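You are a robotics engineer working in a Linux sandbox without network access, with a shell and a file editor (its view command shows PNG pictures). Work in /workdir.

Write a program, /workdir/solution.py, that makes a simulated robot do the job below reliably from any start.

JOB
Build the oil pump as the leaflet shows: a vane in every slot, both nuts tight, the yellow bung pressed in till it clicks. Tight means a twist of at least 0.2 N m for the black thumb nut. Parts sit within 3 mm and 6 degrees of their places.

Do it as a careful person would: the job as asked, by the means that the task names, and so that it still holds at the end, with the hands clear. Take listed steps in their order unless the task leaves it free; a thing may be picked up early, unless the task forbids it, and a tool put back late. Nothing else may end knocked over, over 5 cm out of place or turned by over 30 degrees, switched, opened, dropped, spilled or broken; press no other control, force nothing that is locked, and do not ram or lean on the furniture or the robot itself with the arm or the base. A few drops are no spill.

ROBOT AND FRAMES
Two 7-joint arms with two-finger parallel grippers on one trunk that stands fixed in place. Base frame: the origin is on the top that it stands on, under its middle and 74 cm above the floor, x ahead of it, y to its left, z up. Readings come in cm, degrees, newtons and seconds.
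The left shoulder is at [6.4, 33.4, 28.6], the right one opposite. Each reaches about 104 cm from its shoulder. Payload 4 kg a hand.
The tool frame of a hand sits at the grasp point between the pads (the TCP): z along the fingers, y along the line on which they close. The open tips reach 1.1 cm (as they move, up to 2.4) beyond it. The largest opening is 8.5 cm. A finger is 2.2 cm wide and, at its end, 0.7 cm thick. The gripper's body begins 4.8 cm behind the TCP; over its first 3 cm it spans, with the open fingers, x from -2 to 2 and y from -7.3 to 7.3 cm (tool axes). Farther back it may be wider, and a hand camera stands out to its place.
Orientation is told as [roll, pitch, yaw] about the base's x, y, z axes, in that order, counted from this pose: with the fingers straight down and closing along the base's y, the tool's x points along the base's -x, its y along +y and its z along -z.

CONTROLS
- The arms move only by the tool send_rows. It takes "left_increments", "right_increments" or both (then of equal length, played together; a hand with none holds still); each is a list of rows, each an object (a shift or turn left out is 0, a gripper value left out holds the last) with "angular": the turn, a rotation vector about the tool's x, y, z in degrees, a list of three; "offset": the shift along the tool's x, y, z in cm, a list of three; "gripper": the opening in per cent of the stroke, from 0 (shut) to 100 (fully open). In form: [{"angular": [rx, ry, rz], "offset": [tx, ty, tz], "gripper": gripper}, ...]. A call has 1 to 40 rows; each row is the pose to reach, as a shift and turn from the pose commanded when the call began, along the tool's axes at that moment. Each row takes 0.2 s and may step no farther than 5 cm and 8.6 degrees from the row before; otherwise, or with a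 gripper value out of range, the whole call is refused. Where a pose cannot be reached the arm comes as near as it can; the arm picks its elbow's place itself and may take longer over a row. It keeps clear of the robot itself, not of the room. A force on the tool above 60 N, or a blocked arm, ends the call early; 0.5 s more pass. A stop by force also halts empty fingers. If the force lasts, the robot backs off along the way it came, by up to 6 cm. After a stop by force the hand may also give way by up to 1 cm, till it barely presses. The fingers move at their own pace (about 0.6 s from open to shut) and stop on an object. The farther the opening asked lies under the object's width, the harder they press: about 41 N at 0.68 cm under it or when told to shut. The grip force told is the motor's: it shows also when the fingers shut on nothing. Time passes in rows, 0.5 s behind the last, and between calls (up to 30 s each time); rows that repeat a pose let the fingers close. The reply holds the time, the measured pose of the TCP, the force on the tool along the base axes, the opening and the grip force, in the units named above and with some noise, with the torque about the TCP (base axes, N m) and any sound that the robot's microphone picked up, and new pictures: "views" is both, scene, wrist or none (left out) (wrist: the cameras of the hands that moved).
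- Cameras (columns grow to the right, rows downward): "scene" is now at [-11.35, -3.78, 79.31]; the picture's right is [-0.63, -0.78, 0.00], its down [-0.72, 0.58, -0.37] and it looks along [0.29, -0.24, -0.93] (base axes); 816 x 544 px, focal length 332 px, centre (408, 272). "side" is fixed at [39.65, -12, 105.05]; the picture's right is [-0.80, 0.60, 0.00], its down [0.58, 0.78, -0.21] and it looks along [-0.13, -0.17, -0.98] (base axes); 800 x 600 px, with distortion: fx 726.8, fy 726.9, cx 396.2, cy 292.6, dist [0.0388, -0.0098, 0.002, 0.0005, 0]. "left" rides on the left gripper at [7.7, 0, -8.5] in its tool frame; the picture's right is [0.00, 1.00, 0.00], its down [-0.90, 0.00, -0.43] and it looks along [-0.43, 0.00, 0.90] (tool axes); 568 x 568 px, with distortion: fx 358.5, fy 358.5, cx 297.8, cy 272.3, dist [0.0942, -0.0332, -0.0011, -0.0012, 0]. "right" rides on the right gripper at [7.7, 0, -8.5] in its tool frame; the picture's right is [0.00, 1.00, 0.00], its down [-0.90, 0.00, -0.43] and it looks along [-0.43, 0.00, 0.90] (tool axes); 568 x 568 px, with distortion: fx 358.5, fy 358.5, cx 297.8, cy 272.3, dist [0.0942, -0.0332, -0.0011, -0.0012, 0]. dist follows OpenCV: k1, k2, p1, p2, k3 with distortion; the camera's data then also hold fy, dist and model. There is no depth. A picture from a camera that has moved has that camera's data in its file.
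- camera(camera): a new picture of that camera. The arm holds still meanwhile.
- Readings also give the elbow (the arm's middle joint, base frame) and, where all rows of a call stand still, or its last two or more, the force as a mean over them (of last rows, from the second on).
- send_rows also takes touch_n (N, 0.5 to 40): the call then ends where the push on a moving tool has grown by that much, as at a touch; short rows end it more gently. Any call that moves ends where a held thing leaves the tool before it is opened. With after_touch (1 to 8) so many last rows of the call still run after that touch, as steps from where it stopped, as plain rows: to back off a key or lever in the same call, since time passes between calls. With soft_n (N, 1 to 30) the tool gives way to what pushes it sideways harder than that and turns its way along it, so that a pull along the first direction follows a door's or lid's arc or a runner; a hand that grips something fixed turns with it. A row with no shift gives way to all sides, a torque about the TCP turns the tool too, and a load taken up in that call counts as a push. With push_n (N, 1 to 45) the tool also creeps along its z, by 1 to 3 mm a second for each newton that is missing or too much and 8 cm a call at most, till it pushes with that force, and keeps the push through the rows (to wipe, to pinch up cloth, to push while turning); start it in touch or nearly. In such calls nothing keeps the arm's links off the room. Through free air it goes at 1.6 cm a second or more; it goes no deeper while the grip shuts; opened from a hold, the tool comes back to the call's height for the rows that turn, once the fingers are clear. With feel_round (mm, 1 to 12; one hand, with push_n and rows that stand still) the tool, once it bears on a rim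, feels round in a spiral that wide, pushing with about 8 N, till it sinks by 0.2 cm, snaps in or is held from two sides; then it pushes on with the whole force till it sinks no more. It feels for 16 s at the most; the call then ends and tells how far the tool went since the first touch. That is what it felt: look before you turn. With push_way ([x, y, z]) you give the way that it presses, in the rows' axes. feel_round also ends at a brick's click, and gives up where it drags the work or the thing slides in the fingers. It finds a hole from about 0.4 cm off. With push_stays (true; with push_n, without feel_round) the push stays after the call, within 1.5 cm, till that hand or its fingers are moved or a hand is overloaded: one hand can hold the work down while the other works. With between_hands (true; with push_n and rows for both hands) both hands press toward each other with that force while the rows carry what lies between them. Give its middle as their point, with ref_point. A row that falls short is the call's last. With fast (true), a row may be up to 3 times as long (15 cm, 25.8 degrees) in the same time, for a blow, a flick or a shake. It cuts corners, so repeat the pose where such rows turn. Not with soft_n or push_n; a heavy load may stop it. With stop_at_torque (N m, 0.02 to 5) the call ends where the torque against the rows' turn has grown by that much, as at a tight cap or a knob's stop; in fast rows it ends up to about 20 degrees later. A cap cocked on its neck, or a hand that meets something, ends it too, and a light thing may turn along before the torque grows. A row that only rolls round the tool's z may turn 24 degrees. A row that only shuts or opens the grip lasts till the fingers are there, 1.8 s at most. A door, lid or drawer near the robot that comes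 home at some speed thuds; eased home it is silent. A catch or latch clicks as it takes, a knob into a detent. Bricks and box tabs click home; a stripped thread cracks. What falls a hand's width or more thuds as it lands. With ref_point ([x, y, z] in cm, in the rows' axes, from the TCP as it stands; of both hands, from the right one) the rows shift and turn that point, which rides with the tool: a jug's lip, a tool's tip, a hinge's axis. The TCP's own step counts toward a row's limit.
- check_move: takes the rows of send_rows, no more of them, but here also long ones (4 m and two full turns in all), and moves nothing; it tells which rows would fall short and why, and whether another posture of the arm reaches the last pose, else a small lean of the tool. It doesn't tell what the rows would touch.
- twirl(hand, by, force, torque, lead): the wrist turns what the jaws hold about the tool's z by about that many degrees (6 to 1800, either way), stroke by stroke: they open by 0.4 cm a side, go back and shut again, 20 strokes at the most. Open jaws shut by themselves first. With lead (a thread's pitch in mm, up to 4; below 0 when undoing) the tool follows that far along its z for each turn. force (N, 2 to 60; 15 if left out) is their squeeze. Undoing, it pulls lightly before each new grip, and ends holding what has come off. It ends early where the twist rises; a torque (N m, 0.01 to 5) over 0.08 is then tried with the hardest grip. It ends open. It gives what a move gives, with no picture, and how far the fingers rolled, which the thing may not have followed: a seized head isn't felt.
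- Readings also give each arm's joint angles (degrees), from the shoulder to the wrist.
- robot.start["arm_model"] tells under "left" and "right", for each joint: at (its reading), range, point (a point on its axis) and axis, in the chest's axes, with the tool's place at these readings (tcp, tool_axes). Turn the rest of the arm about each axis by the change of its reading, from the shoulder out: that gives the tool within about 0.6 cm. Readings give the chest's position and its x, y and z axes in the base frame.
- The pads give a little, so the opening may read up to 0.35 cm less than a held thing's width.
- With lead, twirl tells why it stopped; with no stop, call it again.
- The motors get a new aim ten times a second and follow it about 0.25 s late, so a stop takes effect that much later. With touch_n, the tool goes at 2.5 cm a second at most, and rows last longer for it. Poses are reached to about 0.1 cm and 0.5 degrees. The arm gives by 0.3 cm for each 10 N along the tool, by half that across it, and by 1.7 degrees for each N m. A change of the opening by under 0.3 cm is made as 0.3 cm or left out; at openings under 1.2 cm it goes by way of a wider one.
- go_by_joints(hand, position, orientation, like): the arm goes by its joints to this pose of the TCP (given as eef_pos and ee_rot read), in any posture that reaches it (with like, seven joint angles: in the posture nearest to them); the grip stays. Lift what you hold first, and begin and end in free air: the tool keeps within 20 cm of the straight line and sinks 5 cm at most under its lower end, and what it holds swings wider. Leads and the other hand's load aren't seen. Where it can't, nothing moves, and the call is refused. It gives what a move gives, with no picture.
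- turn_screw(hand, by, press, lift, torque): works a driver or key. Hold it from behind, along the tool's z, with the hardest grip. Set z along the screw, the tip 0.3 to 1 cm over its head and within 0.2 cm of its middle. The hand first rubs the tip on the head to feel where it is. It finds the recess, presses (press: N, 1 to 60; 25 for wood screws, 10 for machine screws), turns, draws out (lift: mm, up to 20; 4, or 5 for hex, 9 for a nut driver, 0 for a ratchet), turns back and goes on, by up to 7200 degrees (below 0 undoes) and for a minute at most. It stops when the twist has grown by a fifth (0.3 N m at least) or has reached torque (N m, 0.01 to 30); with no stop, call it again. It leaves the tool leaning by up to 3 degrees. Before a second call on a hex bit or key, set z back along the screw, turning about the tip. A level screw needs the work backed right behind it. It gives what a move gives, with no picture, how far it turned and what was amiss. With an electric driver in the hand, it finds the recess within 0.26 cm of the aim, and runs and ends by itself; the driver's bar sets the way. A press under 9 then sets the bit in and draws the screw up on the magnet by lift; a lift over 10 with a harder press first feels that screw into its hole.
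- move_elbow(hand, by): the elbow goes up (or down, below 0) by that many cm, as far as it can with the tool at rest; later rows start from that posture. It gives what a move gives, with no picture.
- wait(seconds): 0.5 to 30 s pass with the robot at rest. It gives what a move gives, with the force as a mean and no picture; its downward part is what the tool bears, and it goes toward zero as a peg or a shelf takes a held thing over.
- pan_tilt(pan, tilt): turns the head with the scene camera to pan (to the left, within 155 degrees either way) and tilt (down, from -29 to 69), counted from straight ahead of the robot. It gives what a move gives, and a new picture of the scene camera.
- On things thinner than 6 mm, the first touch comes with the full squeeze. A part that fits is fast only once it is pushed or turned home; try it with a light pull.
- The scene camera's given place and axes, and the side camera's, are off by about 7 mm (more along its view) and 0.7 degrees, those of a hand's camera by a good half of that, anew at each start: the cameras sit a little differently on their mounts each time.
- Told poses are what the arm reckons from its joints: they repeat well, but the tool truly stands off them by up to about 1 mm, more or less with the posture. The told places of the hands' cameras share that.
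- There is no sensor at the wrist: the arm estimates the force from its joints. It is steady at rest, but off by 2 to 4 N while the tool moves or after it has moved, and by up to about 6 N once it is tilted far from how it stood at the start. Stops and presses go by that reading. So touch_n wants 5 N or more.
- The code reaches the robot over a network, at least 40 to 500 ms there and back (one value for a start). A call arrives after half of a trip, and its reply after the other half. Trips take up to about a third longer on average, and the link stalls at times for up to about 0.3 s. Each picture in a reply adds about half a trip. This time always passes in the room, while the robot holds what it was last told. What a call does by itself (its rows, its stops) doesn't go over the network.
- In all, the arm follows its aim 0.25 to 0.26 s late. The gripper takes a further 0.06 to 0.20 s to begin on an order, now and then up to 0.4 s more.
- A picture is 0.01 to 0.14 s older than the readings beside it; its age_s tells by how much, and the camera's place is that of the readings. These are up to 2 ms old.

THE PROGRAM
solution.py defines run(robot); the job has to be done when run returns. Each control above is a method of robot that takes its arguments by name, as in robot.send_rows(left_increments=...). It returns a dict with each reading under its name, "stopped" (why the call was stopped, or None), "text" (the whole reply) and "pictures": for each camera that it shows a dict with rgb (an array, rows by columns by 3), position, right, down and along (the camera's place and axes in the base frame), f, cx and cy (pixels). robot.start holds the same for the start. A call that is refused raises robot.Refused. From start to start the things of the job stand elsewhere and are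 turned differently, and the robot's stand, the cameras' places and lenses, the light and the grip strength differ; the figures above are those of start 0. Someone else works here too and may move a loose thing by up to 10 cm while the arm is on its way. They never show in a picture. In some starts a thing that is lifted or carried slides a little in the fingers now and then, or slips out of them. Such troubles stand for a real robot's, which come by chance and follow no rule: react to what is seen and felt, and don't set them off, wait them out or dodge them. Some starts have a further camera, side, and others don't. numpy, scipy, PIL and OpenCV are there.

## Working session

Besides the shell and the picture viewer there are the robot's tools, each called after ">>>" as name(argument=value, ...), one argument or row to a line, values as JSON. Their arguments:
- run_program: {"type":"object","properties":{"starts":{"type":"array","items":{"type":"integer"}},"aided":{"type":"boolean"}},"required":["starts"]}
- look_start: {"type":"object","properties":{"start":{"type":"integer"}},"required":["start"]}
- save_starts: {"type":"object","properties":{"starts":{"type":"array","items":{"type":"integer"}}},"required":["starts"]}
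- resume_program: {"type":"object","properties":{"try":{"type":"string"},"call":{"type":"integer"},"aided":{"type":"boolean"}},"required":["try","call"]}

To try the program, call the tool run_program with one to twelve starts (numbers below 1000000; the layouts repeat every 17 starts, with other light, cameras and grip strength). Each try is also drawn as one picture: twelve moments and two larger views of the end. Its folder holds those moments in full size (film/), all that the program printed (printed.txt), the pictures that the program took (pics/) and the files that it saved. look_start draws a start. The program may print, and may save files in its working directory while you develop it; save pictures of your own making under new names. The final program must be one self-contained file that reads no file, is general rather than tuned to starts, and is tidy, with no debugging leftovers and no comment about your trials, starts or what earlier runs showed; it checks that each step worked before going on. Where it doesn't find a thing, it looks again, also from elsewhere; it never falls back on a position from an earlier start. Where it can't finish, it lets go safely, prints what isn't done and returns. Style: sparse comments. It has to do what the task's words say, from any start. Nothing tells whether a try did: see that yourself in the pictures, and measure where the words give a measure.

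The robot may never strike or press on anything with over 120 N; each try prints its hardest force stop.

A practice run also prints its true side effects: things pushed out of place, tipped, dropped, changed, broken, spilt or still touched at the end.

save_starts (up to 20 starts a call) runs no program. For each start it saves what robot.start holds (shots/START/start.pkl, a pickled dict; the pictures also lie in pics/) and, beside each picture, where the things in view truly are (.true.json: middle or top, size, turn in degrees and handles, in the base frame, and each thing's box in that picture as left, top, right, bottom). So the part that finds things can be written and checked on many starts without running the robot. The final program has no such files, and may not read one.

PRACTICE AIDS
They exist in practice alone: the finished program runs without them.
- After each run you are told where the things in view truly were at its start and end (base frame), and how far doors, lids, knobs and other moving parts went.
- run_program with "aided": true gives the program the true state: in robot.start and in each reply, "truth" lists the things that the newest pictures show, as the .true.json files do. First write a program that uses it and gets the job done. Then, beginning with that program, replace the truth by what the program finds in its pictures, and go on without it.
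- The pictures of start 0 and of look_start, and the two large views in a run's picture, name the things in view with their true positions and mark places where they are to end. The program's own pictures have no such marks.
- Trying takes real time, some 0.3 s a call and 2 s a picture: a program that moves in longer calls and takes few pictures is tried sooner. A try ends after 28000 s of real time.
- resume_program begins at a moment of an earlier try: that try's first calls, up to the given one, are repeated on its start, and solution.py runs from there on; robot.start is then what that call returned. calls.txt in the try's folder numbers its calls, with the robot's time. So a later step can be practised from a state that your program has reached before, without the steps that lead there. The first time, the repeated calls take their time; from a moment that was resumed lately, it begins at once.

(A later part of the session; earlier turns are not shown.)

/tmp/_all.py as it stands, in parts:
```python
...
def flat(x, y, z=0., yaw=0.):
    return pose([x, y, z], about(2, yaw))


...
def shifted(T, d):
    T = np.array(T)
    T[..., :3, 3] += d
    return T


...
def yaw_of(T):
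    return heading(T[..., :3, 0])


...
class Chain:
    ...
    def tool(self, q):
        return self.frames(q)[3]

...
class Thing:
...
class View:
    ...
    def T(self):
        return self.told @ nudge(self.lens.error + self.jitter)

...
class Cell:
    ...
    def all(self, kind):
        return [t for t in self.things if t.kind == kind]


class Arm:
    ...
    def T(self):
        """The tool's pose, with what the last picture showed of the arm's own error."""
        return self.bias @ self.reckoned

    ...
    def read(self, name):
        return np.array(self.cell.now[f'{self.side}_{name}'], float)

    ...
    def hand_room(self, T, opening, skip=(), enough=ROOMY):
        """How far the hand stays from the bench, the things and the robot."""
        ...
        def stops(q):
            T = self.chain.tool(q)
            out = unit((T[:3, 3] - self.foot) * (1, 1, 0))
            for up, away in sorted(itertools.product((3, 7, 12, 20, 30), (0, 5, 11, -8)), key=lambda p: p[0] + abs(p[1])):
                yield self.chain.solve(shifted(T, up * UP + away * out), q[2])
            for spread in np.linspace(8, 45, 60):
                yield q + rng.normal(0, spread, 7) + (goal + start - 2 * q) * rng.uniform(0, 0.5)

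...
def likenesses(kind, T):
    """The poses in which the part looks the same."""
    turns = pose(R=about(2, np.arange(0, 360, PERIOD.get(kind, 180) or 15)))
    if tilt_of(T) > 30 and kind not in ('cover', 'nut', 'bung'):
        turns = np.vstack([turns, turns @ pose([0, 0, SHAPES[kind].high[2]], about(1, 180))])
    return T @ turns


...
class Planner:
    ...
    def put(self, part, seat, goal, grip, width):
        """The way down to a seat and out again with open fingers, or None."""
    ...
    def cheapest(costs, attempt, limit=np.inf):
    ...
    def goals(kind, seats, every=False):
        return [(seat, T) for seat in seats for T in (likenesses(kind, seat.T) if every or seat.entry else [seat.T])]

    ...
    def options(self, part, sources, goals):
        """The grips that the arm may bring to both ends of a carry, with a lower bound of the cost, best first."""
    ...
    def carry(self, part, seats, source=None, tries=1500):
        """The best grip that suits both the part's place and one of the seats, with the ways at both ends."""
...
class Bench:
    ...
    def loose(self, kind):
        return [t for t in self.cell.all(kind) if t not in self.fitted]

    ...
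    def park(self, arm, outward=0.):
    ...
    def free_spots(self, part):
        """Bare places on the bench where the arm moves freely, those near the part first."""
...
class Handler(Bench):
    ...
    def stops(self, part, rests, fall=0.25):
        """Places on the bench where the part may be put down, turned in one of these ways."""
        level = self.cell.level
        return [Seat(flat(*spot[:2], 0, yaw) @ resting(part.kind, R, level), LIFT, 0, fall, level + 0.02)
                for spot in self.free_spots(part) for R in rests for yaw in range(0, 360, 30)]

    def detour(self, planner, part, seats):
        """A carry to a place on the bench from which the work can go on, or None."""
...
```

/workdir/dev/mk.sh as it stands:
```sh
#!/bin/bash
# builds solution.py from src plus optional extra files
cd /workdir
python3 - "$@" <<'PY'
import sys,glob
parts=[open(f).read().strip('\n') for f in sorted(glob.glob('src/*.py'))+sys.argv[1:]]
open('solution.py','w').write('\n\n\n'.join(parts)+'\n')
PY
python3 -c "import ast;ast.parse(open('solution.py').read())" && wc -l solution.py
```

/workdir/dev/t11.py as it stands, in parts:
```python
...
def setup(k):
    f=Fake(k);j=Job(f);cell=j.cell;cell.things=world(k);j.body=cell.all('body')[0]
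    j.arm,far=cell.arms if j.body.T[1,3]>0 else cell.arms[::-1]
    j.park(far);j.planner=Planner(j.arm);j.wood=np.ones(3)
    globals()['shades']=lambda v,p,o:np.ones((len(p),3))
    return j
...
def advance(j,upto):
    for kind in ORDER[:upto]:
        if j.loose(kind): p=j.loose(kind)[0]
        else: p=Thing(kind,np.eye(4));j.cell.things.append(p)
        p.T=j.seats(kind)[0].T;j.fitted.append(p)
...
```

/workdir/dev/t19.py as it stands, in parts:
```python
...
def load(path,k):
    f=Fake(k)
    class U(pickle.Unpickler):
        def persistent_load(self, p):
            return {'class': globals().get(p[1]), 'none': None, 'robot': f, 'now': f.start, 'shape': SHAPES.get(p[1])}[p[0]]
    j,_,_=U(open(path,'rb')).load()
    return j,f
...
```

```bash
cd /workdir && cat > /tmp/s.py <<'E'
exec(open('/workdir/dev/t19.py').read().split("if __name__=='__main__':\n    j,f=load")[0])
Thing.tries=0
j=setup(0);advance(j,13);part=j.loose('bung')[0];j.main=j.arm
other,=[a for a in j.cell.arms if a is not j.arm];j.park(j.arm,55);j.arm=other
T0=part.T;print(T0[:3,3])
seats=j.seats('bung')
print(j.free_spots(part))
for d in ((0,0),(-.1,-.1),(.1,.1),(-.2,0),(0,-.2),(0,.2),(.2,0)):
    part.T=shifted(T0,(*d,0));t0=time.time()
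    w=Planner(other).carry(part,j.stops(part,[np.eye(3)]))
    print(d,w and (round(w.cost,1),w.tool[:3,2],w.width,w.opening,round(other.hand_room(w.tool,w.opening,[part]),2),w.put.part[:2,3],bool(j.planner.carry(part,seats,w.put.part,600))),round(time.time()-t0),flush=True)
E
python3 /tmp/s.py
```

```text
[-4.9 -6.4  0. ]
[array([-10.49,   4.42,   0.  ]), array([-9.85, -2.63,  0.  ]), array([12.25,  3.66,  0.  ]), array([-1.41, 10.17,  0.  ]), array([6.01, 9.  , 0.  ])]
(0, 0) None 7
(-0.1, -0.1) None 7
(0.1, 0.1) None 6
(-0.2, 0) None 7
(0, -0.2) None 6
(0, 0.2) None 6
(0.2, 0) None 6
```

```bash
cd /workdir && cat > /tmp/s.py <<'E'
exec(open('/workdir/dev/t19.py').read().split("if __name__=='__main__':\n    j,f=load")[0])
Thing.tries=0
_sh=shades
for mode in ('state','offline'):
    if mode=='offline':
        j=setup(0);advance(j,13)
    else:
        j,f=load('/workdir/runs/047_start85/state0493.pkl',0)
        other,=[a for a in j.cell.arms if a is not j.arm];j.park(other)
    part=j.loose('bung')[0];j.main=j.arm
    other,=[a for a in j.cell.arms if a is not j.arm];j.park(j.arm,55);j.arm=other
    print(mode,part.T[:3,3],j.cell.level,j.main.q,j.main.T[:3,3])
    P=Planner(other)
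    j.free_spots=lambda part:[np.array([12.25,3.66,j.cell.level])]
    stops=j.stops(part,[np.eye(3)])
    sources=likenesses('bung',part.T);goals=P.goals('bung',stops)
    opts=P.options(part,sources,goals);print(len(opts))
    hits=0
    for n,(bound,cost,grip,width,at_source,at_goal) in enumerate(opts):
        take=P.cheapest(at_source,lambda i:P.take(part,sources[i],grip,width))
        if take:
            put=P.cheapest(at_goal,lambda i:P.put(part,*goals[i],grip,width))
            print(n,round(bound,1),round(take.cost,1),take.tool[:3,2],take.tool[:3,0],width,take.opening,bool(put),flush=True);hits+=1
            if hits>5: break
E
time python3 /tmp/s.py
```

```text
state [-5.06 -6.46  0.07] 0.06771735450091737 [-55.23   0.77   0.    88.68   0.    90.55   0.23] [ 24.36 -59.21  40.  ]
2878
450 2.8 1.6 [ 0.07  0.25 -0.97] [-0.25 -0.93 -0.26] 2.0 3.4 True
488 2.9 1.6 [ 0.07  0.25 -0.97] [-0.25 -0.93 -0.26] 2.0 3.4 True
516 3.0 1.4 [ 0.07  0.25 -0.97] [-0.25 -0.93 -0.26] 2.0 3.4 True
524 3.0 1.5 [-0.    0.26 -0.97] [ 0.   -0.97 -0.26] 2.0 2.9 True
557 3.0 2.4 [ 0.07  0.25 -0.97] [-0.25 -0.93 -0.26] 2.0 2.55 True
594 3.1 1.5 [ 0.07  0.25 -0.97] [-0.25 -0.93 -0.26] 2.0 3.4 True
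offline [-4.9 -6.4  0. ] 0.0 [-55.24   0.77   0.    88.67   0.    90.56   0.24] [ 24.36 -59.21  40.  ]
2878
1893 5.7 2.4 [-0.01  0.26 -0.97] [ 0.03 -0.97 -0.26] 2.0 2.55 True
real	0m16.013s
user	0m15.952s
sys	0m0.065s
```

```bash
cd /workdir && cat > /tmp/s.py <<'E'
exec(open('/workdir/dev/t19.py').read().split("if __name__=='__main__':\n    j,f=load")[0])
Thing.tries=0
j,f=load('/workdir/runs/047_start85/state0493.pkl',0)
other,=[a for a in j.cell.arms if a is not j.arm];j.park(other)
part=j.loose('bung')[0];j.main=j.arm;j.park(j.arm,55);j.arm=other
spots=j.free_spots(part);print(spots)
j.free_spots=lambda part:spots
leaf=j.cell.all('leaflet')[0];L0=leaf.T;seats=j.seats('bung');print(L0[:3,3],yaw_of(L0))
rng=np.random.default_rng(int(sys.argv[1]))
for i in range(14):
    d=rng.normal(0,.12,2);e=rng.normal(0,.6,2);a=rng.normal(0,1.5)
    part.T=flat(-4.9+d[0],-6.4+d[1],j.cell.level,rng.uniform(0,360));leaf.T=shifted(L0,(*e,0))@flat(0,0,0,a);t0=time.time()
    w=j.detour(Planner(other),part,seats)
    print(d,e,round(a,1),w and (round(w.cost,1),w.tool[:3,2],w.width,w.opening),round(time.time()-t0),flush=True)
E
(python3 /tmp/s.py 1 > /tmp/a.txt & python3 /tmp/s.py 2 > /tmp/b.txt; wait); cat /tmp/a.txt; tail -n +3 /tmp/b.txt; grep -h "^\[[0-9 ]*\] pump" runs/*_start{0,17,34,51,85}/log.txt 2>/dev/null | cut -c1-200
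```

```text
[array([12.23,  3.68,  0.07]), array([-1.43, 10.19,  0.07]), array([5.99, 9.02, 0.07]), array([19.41,  2.87,  0.07]), array([23.62,  8.75,  0.07])]
[-13.03 -35.37   0.11] 94.661797738847
[0.04 0.1 ] [ 0.2  -0.78] 1.4 (np.float64(4.2), array([ 0.06,  0.25, -0.97]), 2.0, 3.4) 3
[-0.06  0.07] [0.22 0.18] 0.0 (np.float64(4.7), array([ 0.01,  0.26, -0.97]), 2.0, 2.55) 3
[-0.09 -0.02] [-0.29  0.36] 0.1 (np.float64(4.7), array([ 0.02,  0.26, -0.97]), 2.0, 2.55) 2
[-0.09 -0.03] [ 0.   -0.17] 1.9 (np.float64(5.0), array([ 0.03,  0.26, -0.97]), 2.0, 2.55) 2
[-0.33 -0.23] [-0.1  -0.25] 0.3 (np.float64(3.9), array([ 0.05,  0.25, -0.97]), 2.0, 3.4) 2
[-0.01  0.25] [-0.67 -0.23] 3.1 (np.float64(4.4), array([ 0.07,  0.25, -0.97]), 2.0, 3.4) 3
[ 0.08 -0.06] [-0.99  0.1 ] 0.2 (np.float64(5.0), array([ 0.04,  0.26, -0.97]), 2.0, 2.55) 2
[-0.08 -0.01] [-0.57 -0.06] 0.1 (np.float64(4.2), array([ 0.06,  0.25, -0.97]), 2.0, 3.4) 2
[-0.06  0.07] [0.53 0.19] -1.2 (np.float64(4.3), array([ 0.05,  0.25, -0.97]), 2.0, 3.4) 2
[-0.06  0.11] [-0.64  0.55] -0.0 (np.float64(4.1), array([ 0.05,  0.25, -0.97]), 2.0, 3.4) 2
[-0.04  0.01] [ 0.16 -0.59] -1.7 (np.float64(4.7), array([ 0.02,  0.26, -0.97]), 2.0, 2.55) 2
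[-0.06  0.03] [ 0.46 -0.99] 0.4 (np.float64(4.7), array([ 0.03,  0.26, -0.97]), 2.0, 2.55) 2
[-0.04 -0.1 ] [0.45 0.15] 1.3 (np.float64(4.0), array([ 0.06,  0.25, -0.97]), 2.0, 3.4) 2
[-0.18 -0.01] [-0.27  0.47] 0.3 (np.float64(4.2), array([ 0.06,  0.25, -0.97]), 2.0, 3.4) 2
[ 0.02 -0.06] [-0.25 -1.46] 2.7 (np.float64(4.9), array([ 0.03,  0.26, -0.97]), 2.0, 2.55) 2
[-0.04  0.09] [ 0.17 -0.33] 1.5 (np.float64(4.5), array([ 0.03,  0.26, -0.97]), 2.0, 2.9) 2
[-0.04 -0.1 ] [ 0.27 -0.06] 0.8 (np.float64(4.1), array([ 0.04,  0.26, -0.97]), 2.0, 3.4) 2
[ 0.02 -0.11] [0.5  0.11] 0.5 (np.float64(4.9), array([ 0.03,  0.26, -0.97]), 2.0, 2.55) 2
[-0.12  0.09] [ 1.23 -0.98] -2.6 (np.float64(6.7), array([-0.05,  0.34, -0.94]), 2.0, 2.55) 6
[0.1  0.02] [0.65 0.43] 0.3 (np.float64(4.8), array([ 0.02,  0.26, -0.97]), 2.0, 2.55) 2
[-0.02  0.1 ] [-0.68 -0.25] 0.4 (np.float64(4.9), array([ 0.02,  0.26, -0.97]), 2.0, 2.55) 2
[-0.09 -0.13] [-0.34  0.58] -0.4 (np.float64(4.2), array([ 0.05,  0.25, -0.97]), 2.0, 3.4) 2
[-0.22  0.14] [ 0.62 -0.85] 0.2 (np.float64(4.9), array([-0.  ,  0.26, -0.97]), 2.0, 2.55) 2
[0.01 0.12] [1.42 0.16] -0.4 (np.float64(4.9), array([ 0.02,  0.26, -0.97]), 2.0, 2.55) 2
[ 0.08 -0.02] [-0.11 -0.06] 1.0 (np.float64(4.5), array([ 0.04,  0.26, -0.97]), 2.0, 2.9) 2
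[-0.18 -0.29] [0.72 0.04] 2.3 (np.float64(3.9), array([ 0.07,  0.25, -0.97]), 2.0, 3.4) 2
[-0.09  0.06] [-0.05 -0.75] -1.3 (np.float64(4.9), array([ 0.03,  0.26, -0.97]), 2.0, 2.55) 2
[0.04 0.05] [-0.17 -0.41] 1.3 (np.float64(4.2), array([ 0.05,  0.25, -0.97]), 2.0, 3.4) 2
[15 32] pump [ 16.67 -36.02   0.01] [-0.14 -0.43  0.09  0.09 -0.2   0.01] [(array([-13.03, -35.22]), np.float64(0.53))]
[15 32] pump [ 16.67 -36.03   0.01] [-0.13 -0.41  0.09  0.1  -0.21  0.03] [(array([-13.01, -35.22]), np.float64(0.53))]
[15 31] pump [ 16.67 -36.03   0.01] [-0.13 -0.4   0.08  0.13 -0.21  0.02] [(array([-13.01, -35.23]), np.float64(0.52))]
[15 31] pump [ 16.56 -36.09   0.  ] [-0.09  0.56  0.16 -0.15  0.19  0.03] [(array([-13.07, -35.13]), np.float64(0.59))]
[20 42] pump [ 16.53 -36.     0.02] [ 0.05 -0.07  0.49 -0.36  0.01  0.11] [(array([-13.03, -35.37]), np.float64(0.59))]
```

```bash
cd /workdir && dev/mk.sh dev/tail.py && awk 'length>130' src/*.py | wc -l
```

```text
2748 solution.py
0
```

>>> run_program(
  starts=[119,118,120,124,131,129],
)

```text
start 119: the program ran to its end; ended at 1681 s after 629 calls; force stops 0; side effects: none; picture: runs/052_start119/film.png
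truly, at the start (base frame, cm): port plate middle [20.0, -62.5, 2.2], turned 90.0 degrees; port plate middle [11.0, -62.5, 2.2], turned 90.0 degrees; pump rotor middle [9.7, -47.2, 1.2], turned -123.0 degrees; cam ring middle [27.0, -44.1, 1.2], turned -123.0 degrees; pump vane middle [18.5, -15.2, 1.8], turned -180.0 degrees; pump vane middle [18.5, -11.0, 1.8], turned -180.0 degrees; pump vane middle [18.5, -6.8, 1.8], turned -180.0 degrees; pump vane middle [11.0, -15.2, 1.8], turned -180.0 degrees; pump vane middle [11.0, -11.0, 1.8], turned -180.0 degrees; pump vane middle [11.0, -6.8, 1.8], turned -180.0 degrees; pump cover middle [27.4, -23.8, 0.9], turned -55.0 degrees; black thumb nut middle [15.6, -23.2, 0.8], turned -143.0 degrees; black thumb nut middle [30.3, -34.8, 0.8], turned -137.0 degrees
truly, at the end (base frame, cm): port plate middle [16.5, -36.0, 6.1], turned 90.0 degrees; port plate middle [16.5, -36.0, 3.1], turned 90.0 degrees; pump rotor middle [16.5, -36.0, 4.6], turned -90.0 degrees; cam ring middle [16.5, -36.0, 4.6], turned 90.0 degrees; pump vane middle [16.5, -34.4, 4.6], turned 90.0 degrees; pump vane middle [17.8, -36.8, 4.6], turned 150.0 degrees; pump vane middle [17.8, -35.3, 4.6], turned -150.0 degrees; pump vane middle [15.2, -35.2, 4.6], turned 150.0 degrees; pump vane middle [15.2, -36.8, 4.6], turned -150.0 degrees; pump vane middle [16.5, -37.6, 4.6], turned 90.0 degrees; pump cover middle [16.5, -36.0, 7.2], turned 90.0 degrees; black thumb nut middle [16.5, -32.0, 8.3], turned 14.0 degrees; black thumb nut middle [16.5, -40.0, 8.3], turned 21.0 degrees; priming bung middle [16.5, -36.0, 8.2], turned -130.0 degrees; spares box right side middle [30.9, 33.3, 0.2], turned to 0.0 degrees (shut 90.0, open 0.0); spares box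 right front ear middle [30.9, 23.2, 0.2], turned to -0.0 degrees (shut 90.0, open 0.0)
truly, parts that move: spares box right side turns from 90 (shut) to 0 (open) degrees: 0 at the start, 0 to 0 on the way, 0 at the end; spares box right front ear turns from 90 (shut) to 0 (open) degrees: -0 at the start, -0 to -0 on the way, -0 at the end; spares box inner wall turns from 90 (shut) to 0 (open) degrees: 0 at the start, 0 to 0 on the way, 0 at the end; spares box wall top turns from 90 (shut) to 0 (open) degrees: -0 at the start, -0 to -0 on the way, -0 at the end; spares box front wall turns from 90 (shut) to 0 (open) degrees: -0 at the start, -0 to -0 on the way, -0 at the end; spares box left front ear turns from 90 (shut) to 0 (open) degrees: -0 at the start, -0 to -0 on the way, -0 at the end; spares box right back ear turns from 90 (shut) to 0 (open) degrees: 0 at the start, 0 to 0 on the way, 0 at the end; spares box right lid wing turns from 90 (shut) to 0 (open) degrees: 0 at the start, 0 to 0 on the way, 0 at the end

start 118: the program ran to its end; ended at 1471 s after 644 calls; force stops 0; side effects: none; picture: runs/052_start118/film.png
truly, at the start (base frame, cm): port plate middle [20.0, -62.5, 2.2], turned 90.0 degrees; port plate middle [11.0, -62.5, 2.2], turned 90.0 degrees; pump rotor middle [25.7, -27.9, 1.2], turned -8.0 degrees; cam ring middle [22.7, -48.0, 1.2], turned -62.0 degrees; pump vane middle [18.5, -15.2, 1.8], turned -180.0 degrees; pump vane middle [18.5, -11.0, 1.8], turned -180.0 degrees; pump vane middle [18.5, -6.8, 1.8], turned -180.0 degrees; pump vane middle [11.0, -15.2, 1.8], turned -180.0 degrees; pump vane middle [11.0, -11.0, 1.8], turned -180.0 degrees; pump vane middle [11.0, -6.8, 1.8], turned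 -180.0 degrees; pump cover middle [5.3, -16.6, 0.9], turned 98.0 degrees; black thumb nut middle [10.0, -25.6, 0.8], turned 63.0 degrees; black thumb nut middle [24.1, -4.1, 0.8], turned -158.0 degrees; priming bung middle [27.4, -14.0, 1.0], turned -64.0 degrees
truly, at the end (base frame, cm): port plate middle [16.5, -36.0, 6.1], turned 90.0 degrees; port plate middle [16.5, -36.0, 3.1], turned 90.0 degrees; pump rotor middle [16.5, -36.0, 4.6], turned -151.0 degrees; cam ring middle [16.5, -36.0, 4.6], turned -90.0 degrees; pump vane middle [17.8, -36.8, 4.6], turned 149.0 degrees; pump vane middle [17.9, -35.3, 4.6], turned -151.0 degrees; pump vane middle [15.2, -35.1, 4.6], turned 149.0 degrees; pump vane middle [15.2, -36.7, 4.6], turned -152.0 degrees; pump vane middle [16.4, -37.8, 4.6], turned 87.0 degrees; pump vane middle [16.5, -34.4, 4.6], turned 88.0 degrees; pump cover middle [16.5, -36.0, 7.2], turned -90.0 degrees; black thumb nut middle [16.5, -40.0, 8.3], turned 162.0 degrees; black thumb nut middle [16.5, -32.0, 8.3], turned 153.0 degrees; priming bung middle [16.5, -36.0, 8.2], turned 122.0 degrees; spares box right side middle [30.9, 33.3, 0.2], turned to 0.0 degrees (shut 90.0, open 0.0); spares box right front ear middle [30.9, 23.2, 0.2], turned to -0.0 degrees (shut 90.0, open 0.0)
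truly, parts that move: spares box right side turns from 90 (shut) to 0 (open) degrees: 0 at the start, 0 to 0 on the way, 0 at the end; spares box right front ear turns from 90 (shut) to 0 (open) degrees: -0 at the start, -0 to -0 on the way, -0 at the end; spares box inner wall turns from 90 (shut) to 0 (open) degrees: 0 at the start, 0 to 0 on the way, 0 at the end; spares box wall top turns from 90 (shut) to 0 (open) degrees: -0 at the start, -0 to -0 on the way, -0 at the end

start 120: the program ran to its end; ended at 1629 s after 705 calls; force stops 0; side effects: none; picture: runs/052_start120/film.png
truly, at the start (base frame, cm): port plate middle [20.0, -72.5, 2.2], turned 90.0 degrees; port plate middle [11.0, -72.5, 2.2], turned 90.0 degrees; pump rotor middle [31.6, -69.3, 1.2], turned 157.0 degrees; cam ring middle [25.7, -58.5, 1.2], turned -54.0 degrees; pump vane middle [18.5, -25.2, 1.8], turned -180.0 degrees; pump vane middle [18.5, -21.0, 1.8], turned -180.0 degrees; pump vane middle [18.5, -16.8, 1.8], turned -180.0 degrees; pump vane middle [11.0, -25.2, 1.8], turned -180.0 degrees; pump vane middle [11.0, -21.0, 1.8], turned -180.0 degrees; pump vane middle [11.0, -16.8, 1.8], turned -180.0 degrees; pump cover middle [8.6, -45.0, 0.9], turned -57.0 degrees; black thumb nut middle [22.5, -31.6, 0.8], turned -63.0 degrees; black thumb nut middle [36.7, -51.2, 0.8], turned 13.0 degrees; priming bung middle [35.6, -38.4, 1.0], turned -159.0 degrees; pump leaflet middle [-11.8, -43.6, 13.3], turned 94.0 degrees; spares box right front ear middle [30.9, 13.2, 0.2], turned to -0.0 degrees (shut 90.0, open 0.0)
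truly, at the end (base frame, cm): port plate middle [16.5, -46.0, 6.1], turned -90.0 degrees; port plate middle [16.5, -46.0, 3.1], turned 90.0 degrees; pump rotor middle [16.5, -46.0, 4.6], turned -90.0 degrees; cam ring middle [16.5, -45.9, 4.6], turned -90.0 degrees; pump vane middle [16.6, -47.6, 4.6], turned 90.0 degrees; pump vane middle [16.5, -44.4, 4.6], turned 90.0 degrees; pump vane middle [17.9, -46.8, 4.6], turned 150.0 degrees; pump vane middle [17.9, -45.2, 4.6], turned -150.0 degrees; pump vane middle [15.3, -45.2, 4.6], turned 150.0 degrees; pump vane middle [15.2, -46.8, 4.6], turned -149.0 degrees; pump cover middle [16.6, -46.0, 7.2], turned -90.0 degrees; black thumb nut middle [16.5, -50.0, 8.3], turned -169.0 degrees; black thumb nut middle [16.5, -42.0, 8.3], turned 155.0 degrees; priming bung middle [16.6, -46.0, 8.2], turned 20.0 degrees; spares box right side middle [30.9, 23.3, 0.2], turned to 0.0 degrees (shut 90.0, open 0.0); spares box middle [21.0, 23.3, 0.2], turned 0.0 degrees
truly, parts that move: spares box right front ear turns from 90 (shut) to 0 (open) degrees: -0 at the start, -0 to -0 on the way, -0 at the end; spares box right side turns from 90 (shut) to 0 (open) degrees: 0 at the start, 0 to 0 on the way, 0 at the end; spares box inner wall turns from 90 (shut) to 0 (open) degrees: 0 at the start, 0 to 0 on the way, 0 at the end; spares box wall top turns from 90 (shut) to 0 (open) degrees: -0 at the start, -0 to -0 on the way, -0 at the end; spares box left front ear turns from 90 (shut) to 0 (open) degrees: -0 at the start, -0 to -0 on the way, -0 at the end; spares box right back ear turns from 90 (shut) to 0 (open) degrees: 0 at the start, 0 to 0 on the way, 0 at the end; spares box back wall turns from 90 (shut) to 0 (open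) degrees: -0 at the start, -0 to -0 on the way, -0 at the end

start 124: the program ran to its end; ended at 1316 s after 567 calls; force stops 0; side effects: none; picture: runs/052_start124/film.png
truly, at the start (base frame, cm): port plate middle [20.0, -72.5, 2.2], turned 90.0 degrees; port plate middle [11.0, -72.5, 2.2], turned 90.0 degrees; pump rotor middle [26.2, -46.1, 1.2], turned 1.0 degrees; cam ring middle [33.2, -63.0, 1.2], turned -94.0 degrees; pump vane middle [18.5, -25.2, 1.8], turned -180.0 degrees; pump vane middle [18.5, -21.0, 1.8], turned -180.0 degrees; pump vane middle [18.5, -16.8, 1.8], turned -180.0 degrees; pump vane middle [11.0, -25.2, 1.8], turned -180.0 degrees; pump vane middle [11.0, -21.0, 1.8], turned -180.0 degrees; pump vane middle [11.0, -16.8, 1.8], turned -180.0 degrees; pump cover middle [25.6, -30.3, 0.9], turned 67.0 degrees; black thumb nut middle [16.9, -32.6, 0.8], turned 84.0 degrees; black thumb nut middle [36.1, -15.8, 0.8], turned -153.0 degrees; priming bung middle [7.2, -43.9, 1.0], turned -128.0 degrees; spares box right front ear middle [30.9, 13.2, 0.2], turned to -0.0 degrees (shut 90.0, open 0.0); spares box inner wall middle [21.0, 8.3, 0.2], turned to 0.0 degrees (shut 90.0, open 0.0)
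truly, at the end (base frame, cm): port plate middle [16.5, -46.0, 6.1], turned -90.0 degrees; port plate middle [16.6, -46.0, 3.1], turned 90.0 degrees; pump rotor middle [16.5, -46.0, 4.6], turned 29.0 degrees; cam ring middle [16.5, -46.0, 4.6], turned 90.0 degrees; pump vane middle [16.5, -47.6, 4.6], turned 90.0 degrees; pump vane middle [16.6, -44.4, 4.6], turned 91.0 degrees; pump vane middle [17.9, -46.8, 4.6], turned 150.0 degrees; pump vane middle [17.9, -45.3, 4.6], turned -151.0 degrees; pump vane middle [15.2, -45.2, 4.6], turned 150.0 degrees; pump vane middle [15.2, -46.7, 4.6], turned -150.0 degrees; pump cover middle [16.5, -46.0, 7.2], turned -90.0 degrees; black thumb nut middle [16.5, -50.0, 8.3], turned -155.0 degrees; black thumb nut middle [16.5, -42.0, 8.3], turned -31.0 degrees; priming bung middle [16.5, -46.0, 8.2], turned -138.0 degrees; spares box right back ear middle [30.9, 33.2, 0.2], turned to 0.0 degrees (shut 90.0, open 0.0); spares box right side middle [30.9, 23.3, 0.2], turned to 0.0 degrees (shut 90.0, open 0.0)
truly, parts that move: spares box right front ear turns from 90 (shut) to 0 (open) degrees: -0 at the start, -0 to -0 on the way, -0 at the end; spares box inner wall turns from 90 (shut) to 0 (open) degrees: 0 at the start, 0 to 0 on the way, 0 at the end; spares box right back ear turns from 90 (shut) to 0 (open) degrees: 0 at the start, 0 to 0 on the way, 0 at the end; spares box right side turns from 90 (shut) to 0 (open) degrees: 0 at the start, 0 to 0 on the way, 0 at the end; spares box wall top turns from 90 (shut) to 0 (open) degrees: -0 at the start, -0 to -0 on the way, -0 at the end; spares box left front ear turns from 90 (shut) to 0 (open) degrees: -0 at the start, -0 to -0 on the way, -0 at the end

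start 131: the program ran to its end; ended at 1468 s after 558 calls; force stops 0; side effects: none; picture: runs/052_start131/film.png
truly, at the start (base frame, cm): port plate middle [20.0, -72.5, 2.2], turned 90.0 degrees; port plate middle [11.0, -72.5, 2.2], turned 90.0 degrees; pump rotor middle [3.2, -43.4, 1.2], turned 175.0 degrees; cam ring middle [33.5, -70.6, 1.2], turned 136.0 degrees; pump vane middle [18.5, -25.2, 1.8], turned -180.0 degrees; pump vane middle [18.5, -21.0, 1.8], turned -180.0 degrees; pump vane middle [18.5, -16.8, 1.8], turned -180.0 degrees; pump vane middle [11.0, -25.2, 1.8], turned -180.0 degrees; pump vane middle [11.0, -21.0, 1.8], turned -180.0 degrees; pump vane middle [11.0, -16.8, 1.8], turned -180.0 degrees; pump cover middle [8.0, -60.2, 0.9], turned 74.0 degrees; black thumb nut middle [21.2, -59.5, 0.8], turned -103.0 degrees; black thumb nut middle [24.5, -40.4, 0.8], turned -105.0 degrees; priming bung middle [24.0, -14.8, 1.0], turned 7.0 degrees; spares box right front ear middle [30.9, 13.2, 0.2], turned to -0.0 degrees (shut 90.0, open 0.0)
truly, at the end (base frame, cm): port plate middle [16.5, -46.0, 6.1], turned -90.0 degrees; port plate middle [16.5, -46.0, 3.1], turned 90.0 degrees; pump rotor middle [16.5, -46.0, 4.6], turned -150.0 degrees; cam ring middle [16.5, -46.0, 4.6], turned -90.0 degrees; pump vane middle [16.5, -47.5, 4.6], turned 90.0 degrees; pump vane middle [16.5, -44.4, 4.6], turned 90.0 degrees; pump vane middle [17.9, -46.8, 4.6], turned 150.0 degrees; pump vane middle [17.9, -45.2, 4.6], turned -152.0 degrees; pump vane middle [15.2, -45.2, 4.6], turned 147.0 degrees; pump vane middle [15.2, -46.8, 4.6], turned -148.0 degrees; pump cover middle [16.5, -46.0, 7.2], turned 90.0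 degrees; black thumb nut middle [16.5, -42.0, 8.3], turned -135.0 degrees; black thumb nut middle [16.5, -50.0, 8.3], turned 83.0 degrees; priming bung middle [16.5, -46.0, 8.2], turned 146.0 degrees; spares box right back ear middle [30.9, 33.2, 0.2], turned to 0.0 degrees (shut 90.0, open 0.0); spares box right side middle [30.9, 23.3, 0.2], turned to 0.0 degrees (shut 90.0, open 0.0)
truly, parts that move: spares box right front ear turns from 90 (shut) to 0 (open) degrees: -0 at the start, -0 to -0 on the way, -0 at the end; spares box right back ear turns from 90 (shut) to 0 (open) degrees: 0 at the start, 0 to 0 on the way, 0 at the end; spares box right side turns from 90 (shut) to 0 (open) degrees: 0 at the start, 0 to 0 on the way, 0 at the end; spares box inner wall turns from 90 (shut) to 0 (open) degrees: 0 at the start, 0 to 0 on the way, 0 at the end; spares box wall top turns from 90 (shut) to 0 (open) degrees: -0 at the start, -0 to -0 on the way, -0 at the end; spares box left front ear turns from 90 (shut) to 0 (open) degrees: -0 at the start, -0 to -0 on the way, -0 at the end

start 129: the program ran to its end; ended at 1359 s after 552 calls; force stops 0; side effects: pump bung is still touched; picture: runs/052_start129/film.png
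truly, at the start (base frame, cm): port plate middle [15.0, 77.5, 2.2], turned -90.0 degrees; port plate middle [24.0, 77.5, 2.2], turned -90.0 degrees; pump rotor middle [24.8, 51.4, 1.2], turned -53.0 degrees; cam ring middle [2.8, 68.1, 1.2], turned -3.0 degrees; pump vane middle [16.5, 30.2, 1.8], turned 0.0 degrees; pump vane middle [16.5, 26.0, 1.8], turned 0.0 degrees; pump vane middle [16.5, 21.8, 1.8], turned 0.0 degrees; pump vane middle [24.0, 30.2, 1.8], turned 0.0 degrees; pump vane middle [24.0, 26.0, 1.8], turned 0.0 degrees; pump vane middle [24.0, 21.8, 1.8], turned 0.0 degrees; pump cover middle [25.7, 65.0, 0.9], turned 131.0 degrees; black thumb nut middle [31.8, 19.5, 0.8], turned 107.0 degrees; black thumb nut middle [17.6, 41.7, 0.8], turned -123.0 degrees; priming bung middle [-1.7, 27.9, 1.0], turned 82.0 degrees; pen pot middle [52.0, 13.0, 4.9], turned -90.0 degrees; spares box left front ear middle [23.9, -8.2, 0.2], turned to -0.0 degrees (shut 90.0, open 0.0)
truly, at the end (base frame, cm): port plate middle [18.5, 51.0, 3.1], turned 90.0 degrees; port plate middle [18.5, 51.0, 6.1], turned 90.0 degrees; pump rotor middle [18.5, 51.0, 4.6], turned 30.0 degrees; cam ring middle [18.5, 51.0, 4.6], turned 90.0 degrees; pump vane middle [17.2, 51.7, 4.6], turned 150.0 degrees; pump vane middle [18.5, 52.4, 4.6], turned 90.0 degrees; pump vane middle [19.9, 50.2, 4.6], turned 151.0 degrees; pump vane middle [19.8, 51.7, 4.6], turned 32.0 degrees; pump vane middle [17.2, 50.2, 4.6], turned 30.0 degrees; pump vane middle [18.5, 49.5, 4.6], turned 90.0 degrees; pump cover middle [18.5, 51.0, 7.2], turned -90.0 degrees; black thumb nut middle [18.5, 47.0, 8.3], turned 75.0 degrees; black thumb nut middle [18.5, 55.0, 8.3], turned -66.0 degrees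; priming bung middle [36.8, 32.9, 37.6], turned 90.0 degrees; box leaflet middle [44.9, -25.0, 13.3], turned -90.0 degrees; spares box left back ear middle [23.9, -28.2, 0.2], turned to 0.0 degrees (shut 90.0, open 0.0)
truly, parts that move: spares box left front ear turns from 90 (shut) to 0 (open) degrees: -0 at the start, -0 to -0 on the way, -0 at the end; spares box left side turns from 90 (shut) to 0 (open) degrees: 0 at the start, 0 to 0 on the way, 0 at the end; spares box inner wall turns from 90 (shut) to 0 (open) degrees: 0 at the start, 0 to 0 on the way, 0 at the end; spares box right front ear turns from 90 (shut) to 0 (open) degrees: -0 at the start, -0 to -0 on the way, -0 at the end; spares box wall top turns from 90 (shut) to 0 (open) degrees: -0 at the start, -0 to -0 on the way, -0 at the end; spares box left back ear turns from 90 (shut) to 0 (open) degrees: 0 at the start, 0 to 0 on the way, 0 at the end
Not done: bung (no free way for the arm).
```

```bash
cd /workdir; awk '{n=substr($1,2)+0} n>=480' runs/052_start129/log.txt | grep -v "register\|settle" | cut -c1-170 | head -60; ls runs/052_start129/route* | head -30 | tr '\n' ' '
```

```text
[485 1149]   sight 89 nut True 0.63 [ 0.   -0.   -0.16  0.17  0.07 -0.  ] z 7.95
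[493 1181]   sight 90 nut True 0.6 [-0.   -0.   -0.16  0.09  0.05  0.  ] z 7.79
[501 1213]   sight 91 nut True 0.59 [ 0.    0.   -0.16  0.08  0.13 -0.  ] z 7.63
[509 1245]   sight 92 nut True 0.59 [-0.    0.01 -0.02  0.02  0.07 -0.  ] z 7.62
[517 1276]   sight 93 nut True 0.6 [-0.01  0.01 -0.   -0.02  0.04 -0.  ] z 7.61
[538 1304]   twist 0.287 bite 46 calls 16
[539 1306]   proves True
[539 1306]   tight 0.1
[539 1306] == checkpoint 539 bung
[539 1306] plan bung final cost 5.1 lean 45 drop 0.00 open 3.40 cpu 0
[544 1323]   confirm 95 bung True 0.82 [ 0.03  0.12 -0.01  0.   -0.01 -0.  ]
[549 1332]   held bung 2.0 38.4 [-0.06  0.   -0.02  0.    0.01  0.  ]
[549 1332] !! travel Blocked no free way for the arm
[549 1332] ** recover no free way for the arm
[549 1332] !! travel Blocked no free way for the arm
[549 1332] ** recover no free way for the arm
[549 1332] !! travel Blocked no free way for the arm
[549 1332] ** recover no free way for the arm
[549 1332] !! travel Blocked no free way for the arm
[549 1332] ** recover no free way for the arm
[549 1332] !! travel Blocked no free way for the arm
[549 1332] ** recover no free way for the arm
[549 1332] !! travel Blocked no free way for the arm
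[549 1332] ** recover no free way for the arm
[549 1332] !! travel Blocked no free way for the arm
[549 1332] ** recover no free way for the arm
[549 1332] !! travel Blocked no free way for the arm
[549 1332] ** recover no free way for the arm
[549 1332] !! travel Blocked no free way for the arm
[549 1332] ** recover no free way for the arm
[549 1332] !! travel Blocked no free way for the arm
[549 1332] ** recover no free way for the arm
[549 1332] !! travel Blocked no free way for the arm
[549 1332] ** recover no free way for the arm
[549 1332] !! travel Blocked no free way for the arm
[549 1332] ** recover no free way for the arm
[549 1332] !! travel Blocked no free way for the arm
[549 1332] ** recover no free way for the arm
[549 1332] !! travel Blocked no free way for the arm
[549 1332] !! travel Blocked no free way for the arm
[552 1359] end cpu 114 fitted 13
runs/052_start129/route549.pkl 
```

```bash
cd /workdir && for k in 119 118 120 124 131; do echo "== $k"; grep -E "\*\*|!! travel|twist|EXC|relay|drag|STOP|end cpu|found|set down" runs/052_start$k/log.txt | cut -c1-100; done
```

```text
== 119
[103 252] ** recover the vane slipped out of the fingers
[118 294]   found vane [ 19.5  -16.91   2.46] 0 0.62 
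[271 625] ** recover the cover slipped out of the fingers
[286 665]   found cover [ 22.86 -31.8    1.88] 33 0.7 
[286 665] plan cover STOP cost 5.9 lean -1 drop 0.00 open 8.24 cpu 5
[327 779] ** recover the nut isn't where it was
[337 801] !! travel Blocked no free way for the arm
[339 804] !! travel Blocked no free way for the arm
[344 820]   found nut [  5.89 -24.74   0.6 ] 2 0.82 
[449 1160]   twist 0.283 bite 46 calls 16
[547 1478]   twist 0.283 bite 46 calls 15
[593 1590]   relay True
[593 1590] ** recover the bung has been moved into the open
[609 1634]   found bung [12.54  3.48  1.1 ] 2 0.83 
[629 1680] end cpu 122 fitted 14
== 118
[42 95] ** recover the plate slipped out of the fingers
[56 118]   found plate [ 19.89 -62.47   2.24] 0 0.77 
[266 523] plan cover STOP cost 5.2 lean 25 drop 0.00 open 8.24 cpu 6
[315 631] ** recover the nut slipped out of the fingers
[363 722]   found nut [ 28.69 -41.49   0.76] 180 0.51 
[463 997]   twist 0.296 bite 46 calls 16
[464 999] plan nut STOP cost 7.2 lean 55 drop 0.00 open 3.98 cpu 12
[472 1028] ** recover the nut slipped out of the fingers
[486 1060]   found nut [ 28.06 -42.04   0.76] 180 0.52 
[486 1060] plan nut STOP cost 7.2 lean 55 drop 0.00 open 3.98 cpu 4
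[606 1379]   twist 0.3 bite 46 calls 16
[607 1380] plan bung STOP cost 2.3 lean 0 drop 0.00 open 3.40 cpu 13
[644 1471] end cpu 113 fitted 14
== 120
[248 537] plan cover STOP cost 11.1 lean 60 drop 0.00 open 4.18 cpu 7
[252 550] ** recover the cover isn't where it was
[271 599]   found cover [  4.71 -39.95   0.94] 0 0.63 
[281 619] ** recover the cover couldn't be gripped
[314 685]   found cover [  4.73 -39.94   0.95] 0 0.63 
[328 701] ** recover the cover couldn't be gripped
[363 763]   found cover [  4.73 -39.93   0.95] 0 0.63 
[363 763] plan cover STOP cost 6.5 lean 45 drop 0.00 open 8.24 cpu 2
[373 788] ** recover the cover slipped out of the fingers
[405 841]   found cover [  4.37 -40.36   0.95] 0 0.68 
[405 841] plan cover STOP cost 6.5 lean 45 drop 0.00 open 8.24 cpu 3
[414 859] ** recover the cover slipped out of the fingers
[445 912] !! travel Blocked no free way for the arm
[449 926]   found cover [  3.92 -41.14   0.94] 0 0.7 
[578 1260]   twist 0.265 bite 46 calls 20
[681 1569]   twist 0.27 bite 46 calls 18
[705 1629] end cpu 86 fitted 14
== 124
[367 816]   twist 0.316 bite 46 calls 17
[496 1151] ** recover the robot refused a move: row 1 steps farther than a row can; nothing moved
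[545 1271]   twist 0.291 bite 46 calls 14
[567 1316] end cpu 56 fitted 14
== 131
[356 904]   twist 0.303 bite 46 calls 16
[484 1265] ** recover the robot refused a move: row 1 steps farther than a row can; nothing moved
[532 1400]   twist 0.303 bite 46 calls 15
[558 1467] end cpu 58 fitted 14
```

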